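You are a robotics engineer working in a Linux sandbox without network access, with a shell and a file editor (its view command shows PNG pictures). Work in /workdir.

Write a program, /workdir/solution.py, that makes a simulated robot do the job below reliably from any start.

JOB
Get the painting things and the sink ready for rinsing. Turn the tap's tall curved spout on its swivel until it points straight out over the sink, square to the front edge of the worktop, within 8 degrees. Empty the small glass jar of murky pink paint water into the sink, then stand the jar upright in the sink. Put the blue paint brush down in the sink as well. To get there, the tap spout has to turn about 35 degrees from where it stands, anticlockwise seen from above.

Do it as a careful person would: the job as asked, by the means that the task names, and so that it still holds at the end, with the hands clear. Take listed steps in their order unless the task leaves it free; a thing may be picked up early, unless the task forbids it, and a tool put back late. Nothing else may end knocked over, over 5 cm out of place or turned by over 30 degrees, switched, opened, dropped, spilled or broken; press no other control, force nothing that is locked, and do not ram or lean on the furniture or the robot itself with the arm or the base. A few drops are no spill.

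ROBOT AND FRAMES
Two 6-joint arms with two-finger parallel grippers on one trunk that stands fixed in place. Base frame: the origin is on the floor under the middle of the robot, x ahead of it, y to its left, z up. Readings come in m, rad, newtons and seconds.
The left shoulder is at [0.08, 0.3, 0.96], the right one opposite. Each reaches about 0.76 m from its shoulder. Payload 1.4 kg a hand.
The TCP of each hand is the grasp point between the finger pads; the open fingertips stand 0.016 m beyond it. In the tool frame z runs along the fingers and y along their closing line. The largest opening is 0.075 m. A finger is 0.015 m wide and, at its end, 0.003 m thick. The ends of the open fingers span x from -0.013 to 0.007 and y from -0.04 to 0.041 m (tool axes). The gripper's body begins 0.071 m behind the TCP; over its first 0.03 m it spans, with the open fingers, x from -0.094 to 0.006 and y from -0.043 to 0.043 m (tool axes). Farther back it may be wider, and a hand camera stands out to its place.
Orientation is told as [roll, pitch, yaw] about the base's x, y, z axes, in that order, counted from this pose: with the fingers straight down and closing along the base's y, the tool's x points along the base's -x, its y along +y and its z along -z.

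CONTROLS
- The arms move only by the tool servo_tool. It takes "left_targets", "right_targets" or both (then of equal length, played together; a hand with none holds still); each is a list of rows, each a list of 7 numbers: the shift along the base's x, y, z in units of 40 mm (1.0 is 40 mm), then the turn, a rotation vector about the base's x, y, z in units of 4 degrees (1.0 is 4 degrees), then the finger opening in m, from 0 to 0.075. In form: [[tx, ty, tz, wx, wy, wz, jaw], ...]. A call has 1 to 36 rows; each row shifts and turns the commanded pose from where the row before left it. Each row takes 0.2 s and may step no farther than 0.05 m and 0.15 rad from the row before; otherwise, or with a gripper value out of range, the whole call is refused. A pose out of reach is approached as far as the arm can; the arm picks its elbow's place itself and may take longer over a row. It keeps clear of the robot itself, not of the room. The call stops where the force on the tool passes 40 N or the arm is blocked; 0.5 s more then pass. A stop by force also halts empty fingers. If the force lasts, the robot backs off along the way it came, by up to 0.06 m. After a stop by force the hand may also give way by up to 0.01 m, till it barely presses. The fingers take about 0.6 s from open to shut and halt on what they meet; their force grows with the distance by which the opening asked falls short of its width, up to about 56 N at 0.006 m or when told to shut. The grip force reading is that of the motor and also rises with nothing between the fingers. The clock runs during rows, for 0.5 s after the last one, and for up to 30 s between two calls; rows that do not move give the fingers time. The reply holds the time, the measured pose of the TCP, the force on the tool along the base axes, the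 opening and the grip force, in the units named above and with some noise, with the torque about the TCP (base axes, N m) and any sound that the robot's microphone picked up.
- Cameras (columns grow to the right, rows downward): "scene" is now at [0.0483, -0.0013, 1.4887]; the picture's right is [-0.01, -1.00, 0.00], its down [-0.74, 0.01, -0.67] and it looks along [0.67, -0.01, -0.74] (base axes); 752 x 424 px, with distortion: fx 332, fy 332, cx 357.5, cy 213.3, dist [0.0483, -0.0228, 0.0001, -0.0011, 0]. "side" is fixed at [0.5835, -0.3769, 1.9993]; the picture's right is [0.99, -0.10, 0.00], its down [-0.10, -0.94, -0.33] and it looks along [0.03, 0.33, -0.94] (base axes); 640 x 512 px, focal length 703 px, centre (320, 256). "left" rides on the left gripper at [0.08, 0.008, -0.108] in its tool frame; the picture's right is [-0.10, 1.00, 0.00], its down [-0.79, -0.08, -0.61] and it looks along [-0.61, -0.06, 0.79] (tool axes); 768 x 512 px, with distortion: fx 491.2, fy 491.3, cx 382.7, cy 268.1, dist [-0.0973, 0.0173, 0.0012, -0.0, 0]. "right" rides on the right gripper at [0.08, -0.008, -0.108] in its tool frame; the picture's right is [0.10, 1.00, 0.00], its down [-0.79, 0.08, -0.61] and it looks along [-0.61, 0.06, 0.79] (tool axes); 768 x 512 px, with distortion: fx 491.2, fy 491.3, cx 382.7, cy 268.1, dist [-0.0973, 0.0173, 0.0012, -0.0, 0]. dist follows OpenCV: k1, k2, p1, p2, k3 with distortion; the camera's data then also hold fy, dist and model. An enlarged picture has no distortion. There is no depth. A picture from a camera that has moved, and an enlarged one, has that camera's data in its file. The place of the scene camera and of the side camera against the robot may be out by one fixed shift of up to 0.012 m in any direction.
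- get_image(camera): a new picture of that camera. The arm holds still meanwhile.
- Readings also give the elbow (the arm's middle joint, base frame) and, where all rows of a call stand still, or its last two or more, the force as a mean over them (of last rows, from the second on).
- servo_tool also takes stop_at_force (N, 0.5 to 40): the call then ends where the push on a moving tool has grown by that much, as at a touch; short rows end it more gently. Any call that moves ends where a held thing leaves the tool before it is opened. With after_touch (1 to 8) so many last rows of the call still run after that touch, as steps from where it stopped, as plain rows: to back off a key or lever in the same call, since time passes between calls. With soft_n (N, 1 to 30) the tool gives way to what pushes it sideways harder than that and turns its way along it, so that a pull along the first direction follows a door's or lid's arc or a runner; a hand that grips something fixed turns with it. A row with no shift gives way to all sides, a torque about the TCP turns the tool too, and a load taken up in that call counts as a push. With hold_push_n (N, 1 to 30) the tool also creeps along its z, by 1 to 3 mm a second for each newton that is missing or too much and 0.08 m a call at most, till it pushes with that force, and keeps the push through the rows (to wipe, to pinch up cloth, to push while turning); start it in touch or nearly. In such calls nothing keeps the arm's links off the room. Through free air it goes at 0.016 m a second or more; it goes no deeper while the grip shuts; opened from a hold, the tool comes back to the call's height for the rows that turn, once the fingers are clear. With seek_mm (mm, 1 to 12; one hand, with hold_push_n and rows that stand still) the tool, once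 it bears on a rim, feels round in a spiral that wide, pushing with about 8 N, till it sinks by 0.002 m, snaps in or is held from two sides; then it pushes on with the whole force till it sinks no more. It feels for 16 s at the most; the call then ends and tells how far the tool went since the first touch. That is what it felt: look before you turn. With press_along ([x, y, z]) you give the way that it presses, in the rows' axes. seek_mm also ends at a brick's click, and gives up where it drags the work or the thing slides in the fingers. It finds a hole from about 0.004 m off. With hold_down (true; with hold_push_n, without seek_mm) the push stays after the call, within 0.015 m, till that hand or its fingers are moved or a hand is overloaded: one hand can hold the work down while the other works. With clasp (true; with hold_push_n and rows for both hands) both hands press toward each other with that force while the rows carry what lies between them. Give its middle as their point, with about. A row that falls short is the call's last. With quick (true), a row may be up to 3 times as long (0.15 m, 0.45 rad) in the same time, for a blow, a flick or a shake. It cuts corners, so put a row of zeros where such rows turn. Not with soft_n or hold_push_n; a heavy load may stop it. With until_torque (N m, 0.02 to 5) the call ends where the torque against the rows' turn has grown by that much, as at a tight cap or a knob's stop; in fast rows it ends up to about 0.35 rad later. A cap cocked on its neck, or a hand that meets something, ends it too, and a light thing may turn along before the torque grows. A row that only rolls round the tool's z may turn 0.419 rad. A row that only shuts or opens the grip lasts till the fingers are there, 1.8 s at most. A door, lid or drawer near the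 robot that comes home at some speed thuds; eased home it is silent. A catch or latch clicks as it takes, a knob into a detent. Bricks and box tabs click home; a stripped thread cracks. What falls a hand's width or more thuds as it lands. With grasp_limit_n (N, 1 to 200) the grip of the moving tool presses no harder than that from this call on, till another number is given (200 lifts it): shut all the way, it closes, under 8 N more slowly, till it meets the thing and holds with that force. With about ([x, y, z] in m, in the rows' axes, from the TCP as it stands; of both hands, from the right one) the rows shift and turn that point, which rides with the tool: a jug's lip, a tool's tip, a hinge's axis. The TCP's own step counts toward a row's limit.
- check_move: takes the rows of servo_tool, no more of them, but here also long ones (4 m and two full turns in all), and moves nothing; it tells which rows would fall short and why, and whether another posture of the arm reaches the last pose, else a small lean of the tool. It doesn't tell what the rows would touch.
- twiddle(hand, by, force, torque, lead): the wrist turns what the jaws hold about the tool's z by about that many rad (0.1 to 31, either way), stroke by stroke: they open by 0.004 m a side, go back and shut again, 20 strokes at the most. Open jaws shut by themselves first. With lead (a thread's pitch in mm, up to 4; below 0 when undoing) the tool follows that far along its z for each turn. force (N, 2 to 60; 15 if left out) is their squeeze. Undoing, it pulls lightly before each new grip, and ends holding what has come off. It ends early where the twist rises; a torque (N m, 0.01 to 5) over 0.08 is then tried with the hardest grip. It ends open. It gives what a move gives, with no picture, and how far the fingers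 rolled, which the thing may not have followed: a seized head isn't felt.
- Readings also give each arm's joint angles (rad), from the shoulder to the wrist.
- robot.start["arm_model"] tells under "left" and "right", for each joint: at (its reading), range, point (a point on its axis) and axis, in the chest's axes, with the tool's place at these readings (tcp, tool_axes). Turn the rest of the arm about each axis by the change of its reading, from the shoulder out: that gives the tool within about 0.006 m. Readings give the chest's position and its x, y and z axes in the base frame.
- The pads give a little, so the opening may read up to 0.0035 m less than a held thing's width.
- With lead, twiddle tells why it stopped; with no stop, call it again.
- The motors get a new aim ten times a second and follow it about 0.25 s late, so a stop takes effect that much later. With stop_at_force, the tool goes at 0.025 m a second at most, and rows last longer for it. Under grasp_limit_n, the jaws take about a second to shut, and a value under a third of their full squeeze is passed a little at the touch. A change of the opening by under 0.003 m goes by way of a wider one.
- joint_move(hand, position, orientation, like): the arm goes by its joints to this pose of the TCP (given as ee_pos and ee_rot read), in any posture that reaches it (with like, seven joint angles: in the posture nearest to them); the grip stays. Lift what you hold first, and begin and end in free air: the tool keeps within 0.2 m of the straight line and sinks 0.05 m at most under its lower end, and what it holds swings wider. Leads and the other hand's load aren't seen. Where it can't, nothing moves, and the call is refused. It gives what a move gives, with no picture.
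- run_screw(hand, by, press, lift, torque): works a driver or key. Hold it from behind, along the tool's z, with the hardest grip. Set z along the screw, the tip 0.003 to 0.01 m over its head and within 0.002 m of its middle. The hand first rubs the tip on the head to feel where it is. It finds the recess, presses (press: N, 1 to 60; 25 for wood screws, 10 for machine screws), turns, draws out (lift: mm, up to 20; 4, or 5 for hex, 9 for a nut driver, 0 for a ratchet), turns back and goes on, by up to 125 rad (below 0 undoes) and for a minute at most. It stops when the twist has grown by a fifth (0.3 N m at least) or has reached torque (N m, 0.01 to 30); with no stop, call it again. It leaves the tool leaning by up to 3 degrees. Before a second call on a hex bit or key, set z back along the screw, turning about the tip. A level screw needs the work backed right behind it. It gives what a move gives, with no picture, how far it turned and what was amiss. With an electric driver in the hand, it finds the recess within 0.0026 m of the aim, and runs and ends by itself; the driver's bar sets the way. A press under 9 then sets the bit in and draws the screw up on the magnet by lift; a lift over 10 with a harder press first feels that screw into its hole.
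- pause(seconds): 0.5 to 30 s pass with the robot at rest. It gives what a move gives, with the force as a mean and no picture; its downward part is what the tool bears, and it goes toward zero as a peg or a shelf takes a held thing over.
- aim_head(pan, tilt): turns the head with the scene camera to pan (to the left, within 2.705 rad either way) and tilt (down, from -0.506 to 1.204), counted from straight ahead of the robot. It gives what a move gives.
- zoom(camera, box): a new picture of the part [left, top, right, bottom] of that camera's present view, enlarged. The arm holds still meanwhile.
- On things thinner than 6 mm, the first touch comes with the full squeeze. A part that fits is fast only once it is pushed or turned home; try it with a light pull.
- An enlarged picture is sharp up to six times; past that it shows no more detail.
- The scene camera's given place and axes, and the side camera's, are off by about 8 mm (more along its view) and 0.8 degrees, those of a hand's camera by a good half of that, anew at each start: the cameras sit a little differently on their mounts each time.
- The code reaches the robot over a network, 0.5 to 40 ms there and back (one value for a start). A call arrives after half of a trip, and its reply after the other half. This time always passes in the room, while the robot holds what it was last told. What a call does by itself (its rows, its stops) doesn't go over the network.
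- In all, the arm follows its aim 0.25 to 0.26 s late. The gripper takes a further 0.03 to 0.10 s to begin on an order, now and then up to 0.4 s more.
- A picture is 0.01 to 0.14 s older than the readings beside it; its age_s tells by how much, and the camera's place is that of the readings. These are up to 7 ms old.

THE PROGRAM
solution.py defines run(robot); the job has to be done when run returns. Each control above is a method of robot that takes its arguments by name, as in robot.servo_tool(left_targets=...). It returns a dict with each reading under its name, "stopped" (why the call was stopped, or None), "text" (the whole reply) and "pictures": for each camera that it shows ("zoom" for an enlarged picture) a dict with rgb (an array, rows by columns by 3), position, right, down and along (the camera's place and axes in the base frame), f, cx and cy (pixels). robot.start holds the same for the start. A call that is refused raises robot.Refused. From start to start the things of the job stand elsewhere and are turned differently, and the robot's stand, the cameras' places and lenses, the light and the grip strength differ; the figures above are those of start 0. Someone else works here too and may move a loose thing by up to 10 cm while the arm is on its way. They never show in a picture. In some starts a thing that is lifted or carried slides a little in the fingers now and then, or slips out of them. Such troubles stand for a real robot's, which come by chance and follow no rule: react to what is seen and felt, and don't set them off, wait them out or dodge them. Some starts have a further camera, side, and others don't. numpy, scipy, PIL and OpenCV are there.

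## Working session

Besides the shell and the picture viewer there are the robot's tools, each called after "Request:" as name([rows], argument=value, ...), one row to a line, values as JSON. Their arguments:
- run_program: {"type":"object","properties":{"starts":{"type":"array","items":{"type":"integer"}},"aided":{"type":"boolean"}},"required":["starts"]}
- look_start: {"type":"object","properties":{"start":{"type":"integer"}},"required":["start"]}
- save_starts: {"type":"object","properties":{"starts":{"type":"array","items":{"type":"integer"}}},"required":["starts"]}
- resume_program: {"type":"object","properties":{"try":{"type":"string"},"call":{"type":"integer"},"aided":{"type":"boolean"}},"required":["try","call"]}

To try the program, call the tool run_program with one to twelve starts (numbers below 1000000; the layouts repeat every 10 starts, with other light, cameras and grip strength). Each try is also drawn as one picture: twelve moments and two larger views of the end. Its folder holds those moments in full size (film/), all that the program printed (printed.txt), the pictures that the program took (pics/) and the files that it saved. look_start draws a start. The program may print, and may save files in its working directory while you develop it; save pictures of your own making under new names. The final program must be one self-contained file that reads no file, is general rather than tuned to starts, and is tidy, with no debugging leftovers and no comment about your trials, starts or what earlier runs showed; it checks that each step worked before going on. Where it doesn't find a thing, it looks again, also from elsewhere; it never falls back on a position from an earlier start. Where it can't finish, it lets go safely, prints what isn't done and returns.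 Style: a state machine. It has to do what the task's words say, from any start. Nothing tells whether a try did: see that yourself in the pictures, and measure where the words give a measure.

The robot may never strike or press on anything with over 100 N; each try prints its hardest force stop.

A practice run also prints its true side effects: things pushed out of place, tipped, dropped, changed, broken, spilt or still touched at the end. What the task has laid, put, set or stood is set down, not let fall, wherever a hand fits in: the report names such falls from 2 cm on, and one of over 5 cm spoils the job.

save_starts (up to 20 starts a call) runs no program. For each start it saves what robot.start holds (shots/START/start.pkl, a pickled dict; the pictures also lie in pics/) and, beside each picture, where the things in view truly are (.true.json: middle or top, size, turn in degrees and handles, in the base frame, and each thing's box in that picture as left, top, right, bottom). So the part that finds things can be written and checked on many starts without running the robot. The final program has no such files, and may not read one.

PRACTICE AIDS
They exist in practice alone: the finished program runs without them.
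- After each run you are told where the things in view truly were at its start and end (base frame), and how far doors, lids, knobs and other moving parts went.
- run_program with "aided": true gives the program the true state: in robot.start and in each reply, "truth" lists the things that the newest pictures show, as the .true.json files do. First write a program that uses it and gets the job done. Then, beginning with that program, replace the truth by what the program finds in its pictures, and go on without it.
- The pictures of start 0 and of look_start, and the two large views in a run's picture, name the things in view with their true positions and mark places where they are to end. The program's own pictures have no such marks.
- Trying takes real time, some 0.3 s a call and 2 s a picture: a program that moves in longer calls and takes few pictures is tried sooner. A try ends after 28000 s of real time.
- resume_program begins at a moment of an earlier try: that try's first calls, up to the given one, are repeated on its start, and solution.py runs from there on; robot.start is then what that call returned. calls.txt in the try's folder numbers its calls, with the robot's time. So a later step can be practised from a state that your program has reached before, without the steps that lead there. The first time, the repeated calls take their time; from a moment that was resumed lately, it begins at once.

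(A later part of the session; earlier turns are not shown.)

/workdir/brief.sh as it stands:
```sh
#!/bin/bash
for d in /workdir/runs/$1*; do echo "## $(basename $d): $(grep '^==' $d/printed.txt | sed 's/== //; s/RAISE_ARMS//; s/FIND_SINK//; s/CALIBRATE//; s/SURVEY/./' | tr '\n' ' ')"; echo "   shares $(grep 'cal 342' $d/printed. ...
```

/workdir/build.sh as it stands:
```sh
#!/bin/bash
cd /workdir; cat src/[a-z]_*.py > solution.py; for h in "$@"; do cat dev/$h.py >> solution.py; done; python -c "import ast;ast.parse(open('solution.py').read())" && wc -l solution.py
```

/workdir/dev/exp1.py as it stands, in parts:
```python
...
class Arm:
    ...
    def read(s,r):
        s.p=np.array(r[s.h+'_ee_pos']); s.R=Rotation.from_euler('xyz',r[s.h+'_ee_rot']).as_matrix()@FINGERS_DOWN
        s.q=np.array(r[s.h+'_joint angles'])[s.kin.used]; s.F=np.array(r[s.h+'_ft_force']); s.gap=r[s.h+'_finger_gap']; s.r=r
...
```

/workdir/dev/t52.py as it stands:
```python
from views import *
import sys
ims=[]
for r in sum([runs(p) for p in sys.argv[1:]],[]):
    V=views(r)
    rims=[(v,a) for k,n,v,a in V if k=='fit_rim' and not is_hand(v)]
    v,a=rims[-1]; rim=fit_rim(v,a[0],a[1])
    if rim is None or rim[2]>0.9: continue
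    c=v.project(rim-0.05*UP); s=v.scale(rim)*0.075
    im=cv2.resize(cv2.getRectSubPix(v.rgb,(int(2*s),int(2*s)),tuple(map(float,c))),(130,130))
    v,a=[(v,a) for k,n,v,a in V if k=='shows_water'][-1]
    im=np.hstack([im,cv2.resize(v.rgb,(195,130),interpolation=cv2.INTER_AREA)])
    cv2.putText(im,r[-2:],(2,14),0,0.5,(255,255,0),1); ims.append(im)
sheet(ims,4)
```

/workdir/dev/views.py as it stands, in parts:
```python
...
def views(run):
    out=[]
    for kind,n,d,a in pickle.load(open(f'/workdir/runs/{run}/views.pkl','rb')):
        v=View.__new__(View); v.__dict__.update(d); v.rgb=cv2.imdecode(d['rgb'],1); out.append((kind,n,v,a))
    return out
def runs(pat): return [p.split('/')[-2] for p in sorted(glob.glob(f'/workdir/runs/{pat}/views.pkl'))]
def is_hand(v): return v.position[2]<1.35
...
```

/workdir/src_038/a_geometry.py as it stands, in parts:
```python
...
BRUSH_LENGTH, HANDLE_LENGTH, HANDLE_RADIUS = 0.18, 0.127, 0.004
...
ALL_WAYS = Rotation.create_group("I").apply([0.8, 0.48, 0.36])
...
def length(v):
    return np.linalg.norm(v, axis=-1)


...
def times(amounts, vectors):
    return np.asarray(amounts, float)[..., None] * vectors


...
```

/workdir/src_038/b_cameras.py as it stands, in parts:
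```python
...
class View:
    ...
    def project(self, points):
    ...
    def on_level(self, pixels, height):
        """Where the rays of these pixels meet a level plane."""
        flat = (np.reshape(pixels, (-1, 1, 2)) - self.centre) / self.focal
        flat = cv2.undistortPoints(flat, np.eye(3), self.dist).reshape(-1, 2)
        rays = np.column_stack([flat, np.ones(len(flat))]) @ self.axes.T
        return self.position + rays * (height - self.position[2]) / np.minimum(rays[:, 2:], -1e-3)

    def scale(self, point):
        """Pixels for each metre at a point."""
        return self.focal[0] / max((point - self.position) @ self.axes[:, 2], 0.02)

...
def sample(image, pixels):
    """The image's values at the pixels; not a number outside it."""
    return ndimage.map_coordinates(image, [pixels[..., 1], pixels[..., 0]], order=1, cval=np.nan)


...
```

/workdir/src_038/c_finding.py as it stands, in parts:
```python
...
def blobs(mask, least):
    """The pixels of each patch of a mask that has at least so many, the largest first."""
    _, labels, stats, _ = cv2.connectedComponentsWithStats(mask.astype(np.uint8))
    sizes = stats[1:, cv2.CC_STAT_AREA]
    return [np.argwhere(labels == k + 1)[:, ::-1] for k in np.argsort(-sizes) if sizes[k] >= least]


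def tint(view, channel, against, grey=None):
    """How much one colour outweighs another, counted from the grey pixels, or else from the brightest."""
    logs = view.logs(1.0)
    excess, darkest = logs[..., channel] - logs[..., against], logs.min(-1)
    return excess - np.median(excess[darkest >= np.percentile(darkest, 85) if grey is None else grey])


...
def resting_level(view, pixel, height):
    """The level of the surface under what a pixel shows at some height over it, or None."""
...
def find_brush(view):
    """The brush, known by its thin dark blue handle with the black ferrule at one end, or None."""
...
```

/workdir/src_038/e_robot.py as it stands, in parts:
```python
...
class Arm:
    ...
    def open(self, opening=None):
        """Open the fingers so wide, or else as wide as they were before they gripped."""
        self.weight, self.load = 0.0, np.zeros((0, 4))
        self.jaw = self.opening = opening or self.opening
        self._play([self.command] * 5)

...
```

View /workdir/v/a.png

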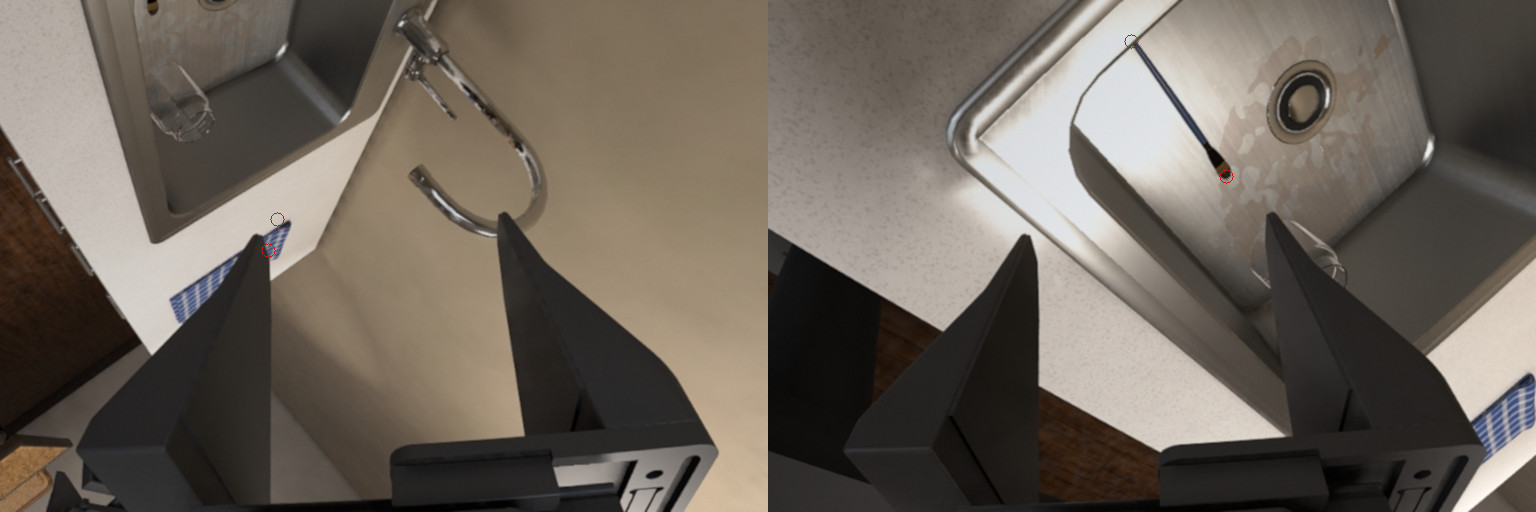

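```bash
cd /workdir && cat dev/views.py | head -30; cat > dev/t61.py <<'EOF'
from views import *
import sys, multiprocessing as mp
def cands(view):
    blue, logs = tint(view, 2, 0), view.logs()
    def brightness(points, channel): return np.median(sample(logs[..., channel], view.project(points)))
    out = []
    for least in (0.2, 0.1, 0.4):
      for pixels in blobs(blue > least, 20):
        level = resting_level(view, pixels.mean(0), HANDLE_RADIUS)
        if level is None: continue
        points = view.on_level(pixels, level + HANDLE_RADIUS); centre = points.mean(0)
        ways = np.linalg.svd(points - centre, full_matrices=False)[2]
        along, across, _ = ways @ (points - centre).T
        ends = [(centre + along.max() * ways[0], ways[0]), (centre + along.min() * ways[0], -ways[0])]
        beyond = [brightness(end + np.outer([0.008, 0.012, 0.016, 0.02], way), 2) for end, way in ends]
        thin = 0.5 < np.ptp(along) / HANDLE_LENGTH < 1.25 and across.std() < 0.006
        if not thin: continue
        dark = brightness(points, 0) < brightness(points + times([[-0.012], [0.012]], ways[1]), 0)
        alone = np.mean(sample(blue, view.project(centre + 0.07 * ALL_WAYS * [1, 1, 0])) > 0.3) < 0.25
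        own = np.median(sample(blue, pixels))
        sides = [sample(blue, view.project(points + times(s * np.array([[0.015], [0.02], [0.025], [0.03], [0.035]]), ways[1]))) for s in (1, -1)]
        out.append(dict(least=least, c=centre, ok=bool(dark and alone and np.ptp(beyond) > 0.2), near=bool(dark and np.ptp(beyond) > 0.2), own=own, side=max(np.mean(s > 0.6 * own) for s in sides), side3=max(np.mean(s > 0.3) for s in sides), px=view.scale(centre)))
    return out
def one(r):
    res = []
    for k, n, v, a in views(r):
        if k == 'find_brush' or (k == 'fit_rim' and is_hand(v)):
            res += [dict(c, run=r.split('/')[-1], n=n, kind=k, hand=is_hand(v)) for c in cands(v)]
    return res
if __name__ == '__main__':
    import pickle
    R = sum(mp.Pool(4).map(one, runs('0*')), [])
    pickle.dump(R, open('/workdir/dev/cands.pkl', 'wb')); print(len(R))
EOF
cd dev && time python t61.py
```

```text
import pickle,glob,sys,cv2,numpy as np
sys.path.insert(0,'/workdir')
S={}
exec(''.join(open(f).read() for f in sorted(glob.glob('/workdir/src/[a-z]_*.py'))),S)
globals().update({k:v for k,v in S.items() if not k.startswith('__')})
np.set_printoptions(precision=1,suppress=True,linewidth=200)
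def views(run):
    out=[]
    for kind,n,d,a in pickle.load(open(f'/workdir/runs/{run}/views.pkl','rb')):
        v=View.__new__(View); v.__dict__.update(d); v.rgb=cv2.imdecode(d['rgb'],1); out.append((kind,n,v,a))
    return out
def runs(pat): return [p.split('/')[-2] for p in sorted(glob.glob(f'/workdir/runs/{pat}/views.pkl'))]
def is_hand(v): return v.position[2]<1.35
def sheet(ims,cols,path='/workdir/v/a.png'):
    h=max(i.shape[0] for i in ims);w=max(i.shape[1] for i in ims)
    M=np.zeros((h*((len(ims)+cols-1)//cols),w*cols,3),np.uint8)
    for k,i in enumerate(ims): M[k//cols*h:k//cols*h+i.shape[0],k%cols*w:k%cols*w+i.shape[1]]=i
    cv2.imwrite(path,M[...,::-1])
3387
real	1m44.075s
user	2m51.081s
sys	0m3.583s
```

```bash
cd /workdir/dev && python - <<'EOF'
import pickle, numpy as np
np.set_printoptions(precision=2, suppress=True, linewidth=200)
R = pickle.load(open('cands.pkl', 'rb'))
cloth = lambda c: c['c'][1] < -0.33
for name, f in (('ok, not cloth', lambda c: c['ok'] and not cloth(c)), ('ok, cloth', lambda c: c['ok'] and cloth(c)), ('near, cloth', lambda c: c['near'] and cloth(c)), ('thin cloth', cloth)):
    X = [c for c in R if f(c)]
    print(name, len(X), *[(k, np.percentile([c[k] for c in X], [0, 1, 10, 50, 90, 99, 100])) for k in ('side', 'side3', 'px')] if X else '', sep='\n   ')
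for c in sorted([c for c in R if c['ok']], key=lambda c: -c['side'])[:14]: print({k: (np.round(v, 2) if not isinstance(v, (str, bool)) else v) for k, v in c.items() if k not in ('ok', 'near')})
EOF
```

```text
ok, not cloth
   2643
   ('side', array([0.  , 0.  , 0.  , 0.  , 0.  , 0.  , 0.16]))
   ('side3', array([0.  , 0.  , 0.  , 0.  , 0.  , 0.  , 0.04]))
   ('px', array([ 276.08,  308.25,  397.29,  478.89, 1328.32, 2077.71, 3569.52]))
ok, cloth
   9
   ('side', array([0.18, 0.18, 0.18, 0.34, 0.55, 0.75, 0.78]))
   ('side3', array([0.  , 0.01, 0.07, 0.21, 0.37, 0.37, 0.37]))
   ('px', array([354.38, 354.45, 355.09, 501.56, 791.04, 791.04, 791.04]))
near, cloth
   90
   ('side', array([0.18, 0.18, 0.51, 0.62, 0.93, 1.  , 1.  ]))
   ('side3', array([0.  , 0.08, 0.39, 0.64, 0.75, 1.  , 1.  ]))
   ('px', array([346.55, 346.57, 359.53, 473.84, 635.63, 791.04, 791.04]))
thin cloth
   233
   ('side', array([0.  , 0.  , 0.41, 0.62, 0.93, 1.  , 1.  ]))
   ('side3', array([0.  , 0.  , 0.  , 0.57, 0.71, 0.96, 1.  ]))
   ('px', array([ 322.5 ,  338.45,  359.64,  490.45,  681.04, 1014.6 , 1329.39]))Traceback (most recent call last):
    return bound(*args, **kwds)
numpy._core._exceptions._UFuncOutputCastingError: Cannot cast ufunc 'multiply' output from dtype('float64') to dtype('bool') with casting rule 'same_kind'

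During handling of the above exception, another exception occurred:

Traceback (most recent call last):
  File "<stdin>", line 8, in <module>
numpy._core._exceptions._UFuncOutputCastingError: Cannot cast ufunc 'multiply' output from dtype('float64') to dtype('bool') with casting rule 'same_kind'
```

```bash
cd /workdir/dev && python - <<'EOF'
import pickle, numpy as np
np.set_printoptions(precision=2, suppress=True, linewidth=200)
R = pickle.load(open('cands.pkl', 'rb'))
f = lambda c: print(c['run'], c['n'], c['kind'], 'hand' if c['hand'] else 'head', c['least'], c['c'], 'own %.2f side %.2f px %d' % (c['own'], c['side'], c['px']))
for c in sorted([c for c in R if c['ok']], key=lambda c: -c['side'])[:16]: f(c)
print('near only, low side')
for c in sorted([c for c in R if c['near'] and not c['ok']], key=lambda c: c['side'])[:8]: f(c)
EOF
```

```text
009_start24 61 fit_rim hand 0.2 [ 0.14 -0.33  0.91] own 0.26 side 0.78 px 725
039_start490128 138 find_brush hand 0.4 [ 0.06 -0.59  0.91] own 0.43 side 0.49 px 415
017_start61 26 find_brush head 0.1 [-0.26 -0.71  0.91] own 0.11 side 0.38 px 355
017_start61 39 find_brush head 0.1 [-0.25 -0.72  0.91] own 0.11 side 0.37 px 354
009_start24 53 fit_rim hand 0.2 [ 0.09 -0.77  0.91] own 0.30 side 0.34 px 553
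016_start2 111 fit_rim hand 0.4 [-0.21 -0.75  0.91] own 0.58 side 0.30 px 791
016_start2 111 fit_rim hand 0.4 [-0.21 -0.75  0.91] own 0.58 side 0.30 px 791
023_start71 140 fit_rim hand 0.4 [ 0.1  -0.6   0.91] own 0.52 side 0.18 px 501
023_start71 140 fit_rim hand 0.4 [ 0.1  -0.6   0.91] own 0.52 side 0.18 px 501
023_start71 176 fit_rim hand 0.1 [-0.28  0.42  0.91] own 0.11 side 0.16 px 1714
011_start37 103 find_brush hand 0.2 [-0.29  0.05  0.91] own 0.24 side 0.05 px 3306
008_start7 55 fit_rim hand 0.4 [-0.27  0.06  0.91] own 0.54 side 0.04 px 1737
014_start38 125 find_brush hand 0.1 [-0.25  0.13  0.91] own 0.25 side 0.03 px 3352
009_start27 57 fit_rim hand 0.4 [-0.28  0.06  0.91] own 0.60 side 0.03 px 1798
009_start20 79 find_brush hand 0.1 [-0.29  0.35  0.91] own 0.18 side 0.02 px 1595
022_start64 114 fit_rim hand 0.1 [-0.17  0.39  0.91] own 0.26 side 0.02 px 613
near only, low side
011_start32 89 fit_rim hand 0.4 [-0.04 -0.7   0.91] own 0.42 side 0.51 px 495
011_start32 89 fit_rim hand 0.4 [-0.04 -0.7   0.91] own 0.42 side 0.51 px 495
011_start32 89 fit_rim hand 0.4 [-0.16 -0.71  0.91] own 0.43 side 0.52 px 503
011_start32 89 fit_rim hand 0.4 [-0.16 -0.71  0.91] own 0.43 side 0.52 px 503
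023_start64 62 fit_rim hand 0.4 [ 0.11 -0.63  0.91] own 0.48 side 0.53 px 625
017_start64 60 fit_rim hand 0.4 [ 0.11 -0.61  0.91] own 0.48 side 0.54 px 635
014_start34 58 fit_rim hand 0.4 [ 0.11 -0.6   0.91] own 0.49 side 0.55 px 631
014_start35 186 find_brush hand 0.4 [-0.15 -0.62  0.91] own 0.48 side 0.57 px 509
```

```bash
cd /workdir && python - <<'EOF'
p = 'src/c_finding.py'
s = open(p).read()
old = '''        alone = np.mean(sample(blue, view.project(centre + 0.07 * ALL_WAYS * [1, 1, 0])) > 0.3) < 0.25
'''
new = '''        sides = view.project(points + times(np.outer([1, -1], np.linspace(0.015, 0.035, 5))[..., None], ways[1]))
        alone = np.mean(sample(blue, sides) > 0.6 * np.median(sample(blue, pixels)), axis=(1, 2)).max() < 0.12
'''
assert old in s
open(p, 'w').write(s.replace(old, new))
EOF
awk 'length>120' src/*.py; grep -n ALL_WAYS src/*.py | cut -c1-140; cat > dev/t62.py <<'EOF'
from views import *
import multiprocessing as mp
O = {}; exec(''.join(open(f).read() for f in sorted(glob.glob('/workdir/src_038/[a-z]_*.py'))), O)
def one(r):
    res = []
    for k, n, v, a in views(r):
        if k == 'find_brush':
            b0, b1 = O['find_brush'](v), find_brush(v)
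            if (b0 is None) != (b1 is None) or (b0 and length(b0.middle - b1.middle) > 0.002): print(r, n, b0 and b0.middle * 1e3, b1 and b1.middle * 1e3)
            res.append(b1 is not None)
    return res
R = sum(mp.Pool(4).map(one, runs('0*')), []); print(len(R), sum(R))
EOF
cd dev && python t62.py
```

```text
src/a_geometry.py:54:ALL_WAYS = Rotation.create_group("I").apply([0.8, 0.48, 0.36])
src/b_cameras.py:55:            skin = self.project(ball[:3] + ball[3] * ALL_WAYS)
src/c_finding.py:103:    inside = jar.rim - 0.065 * jar.axis + 0.015 * ALL_WAYS
src/e_robot.py:43:        pixels = np.clip(self.whole.project(point + radius * ALL_WAYS), 0, self.whole.rgb.shape[1::-1])
039_start490128 138 [  57.6 -591.6  910. ] None
1144 1036
```

```bash
cd /workdir && bash build.sh hooks
```

```text
1546 solution.py
```

Request:
run_program(starts=[130470,241581,352692,463703,574814,685925,796036,807147,918258,29369,140475,251588])

```text
start 130470: the program ran to its end; ended at 315 s after 112 calls; force stops 0; side effects: none; picture: runs/040_start130470/film.png
truly, at the start (base frame, m): tap spout middle [0.848, -0.155, 1.182], turned to -35.0 degrees (shut 0.0, open 60.0); rinse jar middle [0.409, -0.11, 0.958], turned 170.0 degrees; sink bowl middle [0.679, -0.2, 0.752], turned -90.0 degrees; sink bowl inside top [0.677, -0.2, 0.74], turned -90.0 degrees; blue wash brush middle [0.404, 0.121, 0.914], turned -69.0 degrees; mug middle [0.6, 0.391, 0.957], turned -60.0 degrees; cupboard door middle [0.411, 0.528, 0.515], turned to 0.0 degrees (shut 0.0, open 94.0)
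truly, at the end (base frame, m): tap spout middle [0.834, -0.199, 1.182], turned to -0.8 degrees (shut 0.0, open 60.0); rinse jar middle [0.628, -0.325, 0.788], turned 84.0 degrees; sink bowl middle [0.679, -0.2, 0.752], turned -90.0 degrees; sink bowl inside top [0.677, -0.2, 0.74], turned -90.0 degrees; blue wash brush middle [0.694, -0.119, 0.744], turned -120.0 degrees
truly, parts that move: tap spout turns from 0 (shut) to 60 (open) degrees: -35 at the start, -35 to -0.8 on the way, -0.8 at the end; cupboard door turns from 0 (shut) to 94 (open) degrees: 0 at the start, 0 to 0 on the way, 0 at the end; tap lever turns from 0 (shut) to 40 (open) degrees: 0 at the start, 0 to 0 on the way, 0 at the end; left sink cupboard door turns from 0 (shut) to 94 (open) degrees: 0 at the start, 0 to 0 on the way, 0 at the end

start 241581: the program ran to its end; ended at 333 s after 125 calls; force stops 0; side effects: none; picture: runs/040_start241581/film.png
truly, at the start (base frame, m): tap spout middle [0.798, -0.255, 1.182], turned to -35.0 degrees (shut 0.0, open 60.0); rinse jar middle [0.352, -0.273, 0.958], turned -169.0 degrees; sink bowl middle [0.629, -0.3, 0.752], turned -90.0 degrees; sink bowl inside top [0.627, -0.3, 0.74], turned -90.0 degrees; blue wash brush middle [0.451, -0.015, 0.914], turned -3.0 degrees; mug middle [0.55, 0.288, 0.957], turned -60.0 degrees; tap lever middle [0.862, -0.36, 0.982], turned to 0.0 degrees (shut 0.0, open 40.0); plug middle [0.856, -0.11, 0.926], turned -90.0 degrees; water jug middle [0.65, 0.438, 1.015], turned -90.0 degrees
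truly, at the end (base frame, m): tap spout middle [0.784, -0.298, 1.182], turned to -1.5 degrees (shut 0.0, open 60.0); rinse jar middle [0.654, -0.414, 0.788], turned 152.0 degrees; sink bowl middle [0.629, -0.3, 0.752], turned -90.0 degrees; sink bowl inside top [0.627, -0.3, 0.74], turned -90.0 degrees; blue wash brush middle [0.665, -0.185, 0.744], turned 44.0 degrees; mug middle [0.55, 0.288, 0.957], turned -60.0 degrees
truly, parts that move: tap spout turns from 0 (shut) to 60 (open) degrees: -35 at the start, -35.1 to -1.5 on the way, -1.5 at the end; tap lever turns from 0 (shut) to 40 (open) degrees: 0 at the start, 0 to 0 on the way, 0 at the end; left sink cupboard door turns from 0 (shut) to 94 (open) degrees: 0 at the start, 0 to 0 on the way, 0 at the end

start 352692: the program ran to its end; ended at 317 s after 114 calls; force stops 0; side effects: none; picture: runs/040_start352692/film.png
truly, at the start (base frame, m): tap spout middle [0.848, -0.055, 1.182], turned to -35.0 degrees (shut 0.0, open 60.0); rinse jar middle [0.411, -0.279, 0.958], turned -81.0 degrees; sink bowl middle [0.679, -0.1, 0.752], turned -90.0 degrees; sink bowl inside top [0.677, -0.1, 0.74], turned -90.0 degrees; blue wash brush middle [0.413, -0.124, 0.914], turned -79.0 degrees; mug middle [0.6, 0.261, 0.957], turned -60.0 degrees; water jug middle [0.7, 0.411, 1.015], turned -90.0 degrees
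truly, at the end (base frame, m): tap spout middle [0.834, -0.095, 1.182], turned to -3.9 degrees (shut 0.0, open 60.0); rinse jar middle [0.627, -0.234, 0.788], turned -127.0 degrees; sink bowl middle [0.679, -0.1, 0.752], turned -90.0 degrees; sink bowl inside top [0.677, -0.1, 0.74], turned -90.0 degrees; blue wash brush middle [0.641, -0.044, 0.744], turned -90.0 degrees
truly, parts that move: tap spout turns from 0 (shut) to 60 (open) degrees: -35 at the start, -35 to -3.9 on the way, -3.9 at the end; tap lever turns from 0 (shut) to 40 (open) degrees: 0 at the start, 0 to 0 on the way, 0 at the end; left sink cupboard door turns from 0 (shut) to 94 (open) degrees: 0 at the start, 0 to 0 on the way, 0 at the end

start 463703: the program ran to its end; ended at 365 s after 138 calls; force stops 0; side effects: none; picture: runs/040_start463703/film.png
truly, at the start (base frame, m): tap spout middle [0.848, -0.255, 1.182], turned to -35.0 degrees (shut 0.0, open 60.0); rinse jar middle [0.41, -0.103, 0.958], turned 41.0 degrees; sink bowl middle [0.679, -0.3, 0.752], turned -90.0 degrees; sink bowl inside top [0.677, -0.3, 0.74], turned -90.0 degrees; blue wash brush middle [0.551, 0.075, 0.914], turned 57.0 degrees; mug middle [0.6, 0.404, 0.957], turned -60.0 degrees; cupboard door middle [0.411, 0.428, 0.515], turned to 0.0 degrees (shut 0.0, open 94.0)
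truly, at the end (base frame, m): tap spout middle [0.834, -0.298, 1.182], turned to -1.2 degrees (shut 0.0, open 60.0); rinse jar middle [0.588, -0.441, 0.788], turned -35.0 degrees; sink bowl middle [0.679, -0.3, 0.752], turned -90.0 degrees; sink bowl inside top [0.677, -0.3, 0.74], turned -90.0 degrees; blue wash brush middle [0.727, -0.387, 0.744], turned -29.0 degrees
truly, parts that move: tap spout turns from 0 (shut) to 60 (open) degrees: -35 at the start, -35 to -1.2 on the way, -1.2 at the end; cupboard door turns from 0 (shut) to 94 (open) degrees: 0 at the start, 0 to 0 on the way, 0 at the end; tap lever turns from 0 (shut) to 40 (open) degrees: 0 at the start, 0 to 0 on the way, 0 at the end; right sink cupboard door turns from 0 (shut) to 94 (open) degrees: 0 at the start, 0 to 0 on the way, 0 at the end

start 574814: the program ran to its end; ended at 350 s after 123 calls; force stops 0; side effects: none; picture: runs/040_start574814/film.png
truly, at the start (base frame, m): tap spout middle [0.848, 0.045, 1.182], turned to -35.0 degrees (shut 0.0, open 60.0); rinse jar middle [0.401, 0.133, 0.958], turned 176.0 degrees; sink bowl middle [0.679, 0.0, 0.752], turned -90.0 degrees; sink bowl inside top [0.677, 0.0, 0.74], turned -90.0 degrees; blue wash brush middle [0.526, 0.372, 0.914], turned 18.0 degrees
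truly, at the end (base frame, m): tap spout middle [0.834, 0.002, 1.182], turned to -1.8 degrees (shut 0.0, open 60.0); rinse jar middle [0.592, 0.022, 0.788], turned 143.0 degrees; sink bowl middle [0.679, 0.0, 0.752], turned -90.0 degrees; sink bowl inside top [0.677, 0.0, 0.74], turned -90.0 degrees; blue wash brush middle [0.719, 0.079, 0.744], turned -30.0 degrees
truly, parts that move: tap spout turns from 0 (shut) to 60 (open) degrees: -35 at the start, -35 to -1.8 on the way, -1.8 at the end; tap lever turns from 0 (shut) to 40 (open) degrees: 0 at the start, 0 to 0 on the way, 0 at the end; left sink cupboard door turns from 0 (shut) to 94 (open) degrees: 0 at the start, 0 to 0 on the way, 0 at the end

start 685925: the program ran to its end; ended at 419 s after 156 calls; force stops 0; side effects: none; picture: runs/040_start685925/film.png
truly, at the start (base frame, m): tap spout middle [0.848, -0.055, 1.182], turned to -35.0 degrees (shut 0.0, open 60.0); rinse jar middle [0.406, -0.089, 0.958], turned 104.0 degrees; sink bowl middle [0.679, -0.1, 0.752], turned -90.0 degrees; sink bowl inside top [0.677, -0.1, 0.74], turned -90.0 degrees; blue wash brush middle [0.436, 0.225, 0.914], turned 179.0 degrees; mug middle [0.6, 0.519, 0.957], turned -60.0 degrees
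truly, at the end (base frame, m): tap spout middle [0.834, -0.099, 1.182], turned to -1.1 degrees (shut 0.0, open 60.0); rinse jar middle [0.635, -0.238, 0.788], turned 42.0 degrees; sink bowl middle [0.679, -0.1, 0.752], turned -90.0 degrees; sink bowl inside top [0.677, -0.1, 0.74], turned -90.0 degrees; blue wash brush middle [0.643, -0.015, 0.744], turned 89.0 degrees; mug middle [0.6, 0.519, 0.957], turned -60.0 degrees
truly, parts that move: tap spout turns from 0 (shut) to 60 (open) degrees: -35 at the start, -35 to -1.1 on the way, -1.1 at the end; tap lever turns from 0 (shut) to 40 (open) degrees: 0 at the start, 0 to 0 on the way, 0 at the end; left sink cupboard door turns from 0 (shut) to 94 (open) degrees: 0 at the start, 0 to 0 on the way, 0 at the end

start 796036: the program ran to its end; ended at 317 s after 114 calls; force stops 0; side effects: none; picture: runs/040_start796036/film.png
truly, at the start (base frame, m): tap spout middle [0.798, -0.205, 1.182], turned to -35.0 degrees (shut 0.0, open 60.0); rinse jar middle [0.35, -0.218, 0.958], turned 95.0 degrees; sink bowl middle [0.629, -0.25, 0.752], turned -90.0 degrees; sink bowl inside top [0.627, -0.25, 0.74], turned -90.0 degrees; blue wash brush middle [0.371, 0.052, 0.914], turned 108.0 degrees; mug middle [0.55, 0.369, 0.957], turned -60.0 degrees; tap lever middle [0.862, -0.31, 0.982], turned to 0.0 degrees (shut 0.0, open 40.0); water jug middle [0.65, 0.519, 1.015], turned -90.0 degrees; plug middle [0.856, -0.06, 0.926], turned -90.0 degrees
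truly, at the end (base frame, m): tap spout middle [0.784, -0.25, 1.182], turned to -0.1 degrees (shut 0.0, open 60.0); rinse jar middle [0.678, -0.389, 0.788], turned 65.0 degrees; sink bowl middle [0.629, -0.25, 0.752], turned -90.0 degrees; sink bowl inside top [0.627, -0.25, 0.74], turned -90.0 degrees; blue wash brush middle [0.669, -0.161, 0.744], turned 30.0 degrees; mug middle [0.55, 0.369, 0.957], turned -60.0 degrees
truly, parts that move: tap spout turns from 0 (shut) to 60 (open) degrees: -35 at the start, -35 to -0.1 on the way, -0.1 at the end; tap lever turns from 0 (shut) to 40 (open) degrees: 0 at the start, 0 to 0 on the way, 0 at the end

start 807147: the program ran to its end; ended at 322 s after 117 calls; force stops 0; side effects: none; picture: runs/040_start807147/film.png
truly, at the start (base frame, m): tap spout middle [0.848, 0.045, 1.182], turned to -35.0 degrees (shut 0.0, open 60.0); rinse jar middle [0.404, -0.12, 0.958], turned 33.0 degrees; sink bowl middle [0.679, 0.0, 0.752], turned -90.0 degrees; sink bowl inside top [0.677, 0.0, 0.74], turned -90.0 degrees; blue wash brush middle [0.401, 0.04, 0.914], turned -74.0 degrees; mug middle [0.6, 0.41, 0.957], turned -60.0 degrees
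truly, at the end (base frame, m): tap spout middle [0.834, 0.002, 1.182], turned to -1.5 degrees (shut 0.0, open 60.0); rinse jar middle [0.586, -0.031, 0.788], turned 82.0 degrees; sink bowl middle [0.679, 0.0, 0.752], turned -90.0 degrees; sink bowl inside top [0.677, 0.0, 0.74], turned -90.0 degrees; blue wash brush middle [0.719, 0.106, 0.744], turned 30.0 degrees; mug middle [0.6, 0.41, 0.957], turned -60.0 degrees
truly, parts that move: tap spout turns from 0 (shut) to 60 (open) degrees: -35 at the start, -35 to -1.5 on the way, -1.5 at the end; tap lever turns from 0 (shut) to 40 (open) degrees: 0 at the start, 0 to 0 on the way, 0 at the end; bucket handle turns from 93 (shut) to -93 (open) degrees: 93 at the start, 93 to 93 on the way, 93 at the end; left sink cupboard door turns from 0 (shut) to 94 (open) degrees: 0 at the start, 0 to 0 on the way, 0 at the end

start 918258: the program ran to its end; ended at 343 s after 134 calls; force stops 0; side effects: rinse jar tipped; rinse jar was dropped, not set down; picture: runs/040_start918258/film.png
truly, at the start (base frame, m): tap spout middle [0.848, -0.055, 1.182], turned to -35.0 degrees (shut 0.0, open 60.0); rinse jar middle [0.409, -0.195, 0.958], turned 16.0 degrees; sink bowl middle [0.679, -0.1, 0.752], turned -90.0 degrees; sink bowl inside top [0.677, -0.1, 0.74], turned -90.0 degrees; blue wash brush middle [0.43, 0.015, 0.914], turned -90.0 degrees; mug middle [0.6, 0.395, 0.957], turned -60.0 degrees
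truly, at the end (base frame, m): tap spout middle [0.834, -0.098, 1.182], turned to -1.4 degrees (shut 0.0, open 60.0); rinse jar middle [0.712, -0.168, 0.781], turned -61.0 degrees; sink bowl middle [0.679, -0.1, 0.752], turned -90.0 degrees; sink bowl inside top [0.677, -0.1, 0.74], turned -90.0 degrees; blue wash brush middle [0.43, 0.015, 0.914], turned -90.0 degrees; mug middle [0.6, 0.395, 0.957], turned -60.0 degrees
truly, parts that move: tap spout turns from 0 (shut) to 60 (open) degrees: -35 at the start, -35 to -1.4 on the way, -1.4 at the end; tap lever turns from 0 (shut) to 40 (open) degrees: 0 at the start, 0 to 0 on the way, 0 at the end

start 29369: the program ran to its end; ended at 305 s after 109 calls; force stops 0; side effects: none; picture: runs/040_start29369/film.png
truly, at the start (base frame, m): tap spout middle [0.798, -0.205, 1.182], turned to -35.0 degrees (shut 0.0, open 60.0); rinse jar middle [0.355, -0.263, 0.958], turned -91.0 degrees; sink bowl middle [0.629, -0.25, 0.752], turned -90.0 degrees; sink bowl inside top [0.627, -0.25, 0.74], turned -90.0 degrees; blue wash brush middle [0.38, -0.117, 0.914], turned -90.0 degrees; mug middle [0.55, 0.262, 0.957], turned -60.0 degrees; tap lever middle [0.862, -0.31, 0.982], turned to 0.0 degrees (shut 0.0, open 40.0); water jug middle [0.65, 0.413, 1.015], turned -90.0 degrees; plug middle [0.856, -0.06, 0.926], turned -90.0 degrees
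truly, at the end (base frame, m): tap spout middle [0.784, -0.248, 1.182], turned to -1.7 degrees (shut 0.0, open 60.0); rinse jar middle [0.655, -0.387, 0.788], turned -134.0 degrees; sink bowl middle [0.629, -0.25, 0.752], turned -90.0 degrees; sink bowl inside top [0.627, -0.25, 0.74], turned -90.0 degrees; blue wash brush middle [0.619, -0.168, 0.744], turned -105.0 degrees; mug middle [0.55, 0.262, 0.957], turned -60.0 degrees
truly, parts that move: tap spout turns from 0 (shut) to 60 (open) degrees: -35 at the start, -35 to -1.7 on the way, -1.7 at the end; tap lever turns from 0 (shut) to 40 (open) degrees: 0 at the start, 0 to 0 on the way, 0 at the end; left sink cupboard door turns from 0 (shut) to 94 (open) degrees: 0 at the start, 0 to 0 on the way, 0 at the end

start 140475: the program ran to its end; ended at 392 s after 144 calls; force stops 0; side effects: none; picture: runs/040_start140475/film.png
truly, at the start (base frame, m): tap spout middle [0.848, -0.055, 1.182], turned to -35.0 degrees (shut 0.0, open 60.0); rinse jar middle [0.406, -0.089, 0.958], turned 104.0 degrees; sink bowl middle [0.679, -0.1, 0.752], turned -90.0 degrees; sink bowl inside top [0.677, -0.1, 0.74], turned -90.0 degrees; blue wash brush middle [0.436, 0.225, 0.914], turned 179.0 degrees; mug middle [0.6, 0.519, 0.957], turned -60.0 degrees
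truly, at the end (base frame, m): tap spout middle [0.834, -0.094, 1.182], turned to -4.8 degrees (shut 0.0, open 60.0); rinse jar middle [0.604, -0.216, 0.788], turned 31.0 degrees; sink bowl middle [0.679, -0.1, 0.752], turned -90.0 degrees; sink bowl inside top [0.677, -0.1, 0.74], turned -90.0 degrees; blue wash brush middle [0.666, -0.01, 0.744], turned 105.0 degrees; mug middle [0.6, 0.519, 0.957], turned -60.0 degrees
truly, parts that move: tap spout turns from 0 (shut) to 60 (open) degrees: -35 at the start, -35 to -4.7 on the way, -4.8 at the end; tap lever turns from 0 (shut) to 40 (open) degrees: 0 at the start, 0 to 0 on the way, 0 at the end; left sink cupboard door turns from 0 (shut) to 94 (open) degrees: 0 at the start, 0 to 0 on the way, 0 at the end

start 251588: the program ran to its end; ended at 389 s after 147 calls; force stops 0; side effects: none; picture: runs/040_start251588/film.png
truly, at the start (base frame, m): tap spout middle [0.848, -0.055, 1.182], turned to -35.0 degrees (shut 0.0, open 60.0); rinse jar middle [0.409, -0.195, 0.958], turned 16.0 degrees; sink bowl middle [0.679, -0.1, 0.752], turned -90.0 degrees; sink bowl inside top [0.677, -0.1, 0.74], turned -90.0 degrees; blue wash brush middle [0.43, 0.015, 0.914], turned -90.0 degrees; mug middle [0.6, 0.395, 0.957], turned -60.0 degrees
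truly, at the end (base frame, m): tap spout middle [0.834, -0.098, 1.182], turned to -1.6 degrees (shut 0.0, open 60.0); rinse jar middle [0.609, -0.236, 0.788], turned -43.0 degrees; sink bowl middle [0.679, -0.1, 0.752], turned -90.0 degrees; sink bowl inside top [0.677, -0.1, 0.74], turned -90.0 degrees; blue wash brush middle [0.595, -0.019, 0.744], turned -91.0 degrees; mug middle [0.6, 0.395, 0.957], turned -60.0 degrees
truly, parts that move: tap spout turns from 0 (shut) to 60 (open) degrees: -35 at the start, -35 to -1.6 on the way, -1.6 at the end; tap lever turns from 0 (shut) to 40 (open) degrees: 0 at the start, 0 to 0 on the way, 0 at the end; right sink cupboard door turns from 0 (shut) to 94 (open) degrees: 0 at the start, 0 to 0 on the way, 0 at the end; left sink cupboard door turns from 0 (shut) to 94 (open) degrees: 0 at the start, 0 to 0 on the way, 0 at the end
```

```bash
cd /workdir && bash brief.sh 040 | grep -v shares; python dev/t52.py '040*'
```

```text
## 040_start130470:   .  .  . TURN_SPOUT . PICK_JAR EMPTY_JAR STAND_JAR . PICK_BRUSH LAY_BRUSH . 
## 040_start140475:   .  .  . TURN_SPOUT . PICK_JAR EMPTY_JAR STAND_JAR . PICK_BRUSH LAY_BRUSH . PICK_BRUSH LAY_BRUSH . 
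## 040_start241581:   .  .  . TURN_SPOUT . PICK_JAR EMPTY_JAR STAND_JAR . PICK_BRUSH RECOVER . PICK_BRUSH LAY_BRUSH . 
PICK_BRUSH: the brush is not where it was
## 040_start251588:   .  .  . TURN_SPOUT . TURN_SPOUT . PICK_JAR EMPTY_JAR STAND_JAR . PICK_BRUSH LAY_BRUSH . SEARCH 
## 040_start29369:   .  .  . TURN_SPOUT . PICK_JAR EMPTY_JAR STAND_JAR . PICK_BRUSH LAY_BRUSH . 
## 040_start352692:   .  .  . TURN_SPOUT . PICK_JAR EMPTY_JAR STAND_JAR . PICK_BRUSH LAY_BRUSH . 
## 040_start463703:   .  .  . TURN_SPOUT . PICK_JAR EMPTY_JAR STAND_JAR . PICK_BRUSH LAY_BRUSH RECOVER . PICK_BRUSH LAY_BRUSH . 
LAY_BRUSH: stopped in row 11 (right hand): the held thing left the tool; the commanded pose is now the measured one
## 040_start574814:   .  .  . TURN_SPOUT . PICK_JAR EMPTY_JAR STAND_JAR . PICK_BRUSH LAY_BRUSH . 
## 040_start685925:   .  .  . TURN_SPOUT . TURN_SPOUT . PICK_JAR EMPTY_JAR STAND_JAR . PICK_BRUSH LAY_BRUSH . PICK_BRUSH LAY_BRUSH . 
## 040_start796036:   .  .  . TURN_SPOUT . PICK_JAR EMPTY_JAR STAND_JAR . PICK_BRUSH LAY_BRUSH . 
## 040_start807147:   .  .  . TURN_SPOUT . PICK_JAR EMPTY_JAR STAND_JAR . PICK_BRUSH LAY_BRUSH . 
## 040_start918258:   .  .  . TURN_SPOUT . TURN_SPOUT . PICK_JAR RECOVER . SEARCH GIVE_UP 
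PICK_JAR: stopped in row 28 (right hand): the held thing left the tool; the commanded pose is now the measured one
Not seen to be done: empty the jar into the sink; stand the jar in the sink; put the brush in the sink
#88 t242 r {'heard': 'thud, thud'}
```

```bash
cd /workdir && bash show.sh 040_start918258 PICK_JAR SURVEY | cut -c1-190 | head -22; echo; bash show.sh 040_start463703 LAY_BRUSH PICK_BRUSH | cut -c1-170 | grep -v "cal 342" | head -14; grep -n "PINCH\|WEIGHT\|PIVOT\|JAR_\|RIM_" src/a_geometry.py
```

```text
== PICK_JAR
 choose take the jar right 1.44 -8.29 lean 27 bank -15
 #76 t213 r at [-509.2 -349.7 1106.5] miss [0.4 0. 1. ] qlag [0 2 1 2 3 1] --++-+ F [1 0 2] gap 35.9 0.1 
 #77 t218 r at [-257.9 -108.3 1053.9] miss [-1.6 -2.3 -0.4] qlag [5 6 -8 0 4 2] ++--++ F [-2 -2 -1] gap 35.9 0.0 
 #78 rim (([-269.3, -95.8, 1006.3]), ([-0.7, -0.3, 1.3]), ([93.9]))
 #79 t222 r at [-258.5 -112.8 1033.5] miss [-0.1 -0.1 -2.6] qlag [-3 -7 0 -3 -9 -3] --+--- F [2 1 2] gap 35.9 0.0 
 #80 t226 r at [-252.4 -123. 992. ] miss [0.5 1.4 3.9] qlag [-8 4 6 -2 -13 -6] -++--- F [0 0 3] gap 35.9 0.0 
 #81 t227 r at [-251.5 -123.5 991.1] miss [1.5 0.9 3. ] qlag [-3 8 6 4 -2 -9] -++--- F [1 2 2] gap 35.9 0.2 
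 #82 t229 r at [-250.5 -123.1 990.3] miss [2.5 1.3 2.2] qlag [-1 10 3 18 6 -7] +++++- F [-3 -1 2] gap 35.9 0.0 
 #83 t230 r at [-250.4 -123.5 990.2] miss [2.6 0.9 2.1] qlag [2 12 1 30 15 -5] ++-++- F [-2 1 1] gap 35.9 0.1 
 #84 t232 r at [-250.6 -122.9 989.9] miss [2.4 1.5 1.8] qlag [0 11 3 38 16 -7] ++-+++ F [-3 -1 0] gap 35.9 0.0 
 #85 t234 r at [-252.8 -124.9 987.5] miss [0.1 -0.5 -0.6] qlag [2 7 6 21 12 0] ++-+++ F [-3 0 0] gap 11.8 55.1 
 #86 water True
 #87 t236 r at [-252.6 -126.6 1011.9] miss [0.4 -2.2 -6.2] qlag [3 -10 -8 5 -4 8] +--+-+ F [-1 0 -6] gap 9.3 55.3 
 #88 t242 r at [-142.4 -130.4 1110.6] miss [-4.9 3.4 11. ] qlag [-18 127 -191 165 -41 -64] -+-+-- F [3 0 2] gap 0.1 41.9 stopped in row 28 (right hand): the held thing left the tool; the com
 #89 t243 r at [-142.4 -130.2 1110.5] miss [-0. 0.2 -0.1] qlag [0 19 16 45 7 4] -+-+-- F [0 -1 0] gap 0.1 42.0 
PICK_JAR: stopped in row 28 (right hand): the held thing left the tool; the commanded pose is now the measured one
== RECOVER
 #90 t245 r at [-142.4 -130.1 1110.5] miss [-0. 0.3 -0.1] qlag [-1 0 0 0 -1 0] -+-+-- F [0 1 0] gap 35.9 0.1 
 #91 t248 r at [-202. -180.2 1160.8] miss [4. 2. -6.6] qlag [-10 -17 1 2 -14 -8] ---+-- F [1 1 -2] gap 35.9 0.1 
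== SURVEY

== LAY_BRUSH
 #100 t287 r at [-23.2 217.6 1073.8] miss [-27. 283.6 247.9] qlag [-411 366 72 -33 271 440] -++-++ F [1 0 0] gap 0.2 41.5 stopped in row 11 (right hand): the held thing l
 #101 t288 r at [-22.7 216.7 1073.7] miss [0.5 -0.9 -0.1] qlag [1 -2 5 -3 0 0] -++-++ F [-2 -1 -2] gap 0.2 41.2 
LAY_BRUSH: stopped in row 11 (right hand): the held thing left the tool; the commanded pose is now the measured one
== RECOVER
 #102 t289 r at [-22.9 217.1 1073.8] miss [0.3 -0.5 -0. ] qlag [0 -2 5 -3 -1 0] -++-++ F [2 1 2] gap 27.8 0.1 
 #103 t292 r at [-83.4 199.5 1144.2] miss [4.1 0.1 -4. ] qlag [3 -12 2 9 5 5] +--+++ F [6 1 2] gap 27.8 0.1 
== SURVEY
 #104 t299 r at [-503.1 -145.5 1102.3] miss [1.7 -0.1 1.4] qlag [-20 3 0 7 -18 -10] --++-+ F [2 1 0] gap 27.8 0.1 
 #105 t300 r at [-504.7 -146.6 1102.1] miss [0.1 -1.2 1.2] qlag [0 3 -1 7 -4 0] --++-+ F [2 1 0] gap 27.8 0.2 
 #106 t302 r at [-503.8 -146.6 1101.8] miss [1. -1.2 0.8] qlag [1 0 0 7 1 0] --++-+ F [0 2 0] gap 74.4 0.0 
 #108 spout -1.5
 #109 rim (([-90.9, -141.6, 835. ]), ([0.1, 0. , 0. ]), ([86.9]))
 #109 brush (([-55.6, 271.5, 913. ]), 32)
33:JAR_HEIGHT, JAR_RADIUS, RIM_RADIUS = 0.095, 0.041, 0.0324
34:FULL_WEIGHT, EMPTY_WEIGHT = 3.4, 1.7
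43:PINCH_LEAN = np.radians(40)     # the fingers lean forward by this angle, for the sake of reach
44:PINCH_BANK = np.radians(15)     # and outward by this one, along the jar's shoulder
45:PINCH_DEPTH = 0.03              # their tips go so far under the rim
46:PINCH_GAP = 0.036               # and pass the wall with this opening
47:LEAST_PINCH = 0.007             # shut closer than this, they hold too little of the curved wall
48:PIVOT_PER_GAP = 55.0            # as the jar pivots toward the line of the fingers, they close further
```

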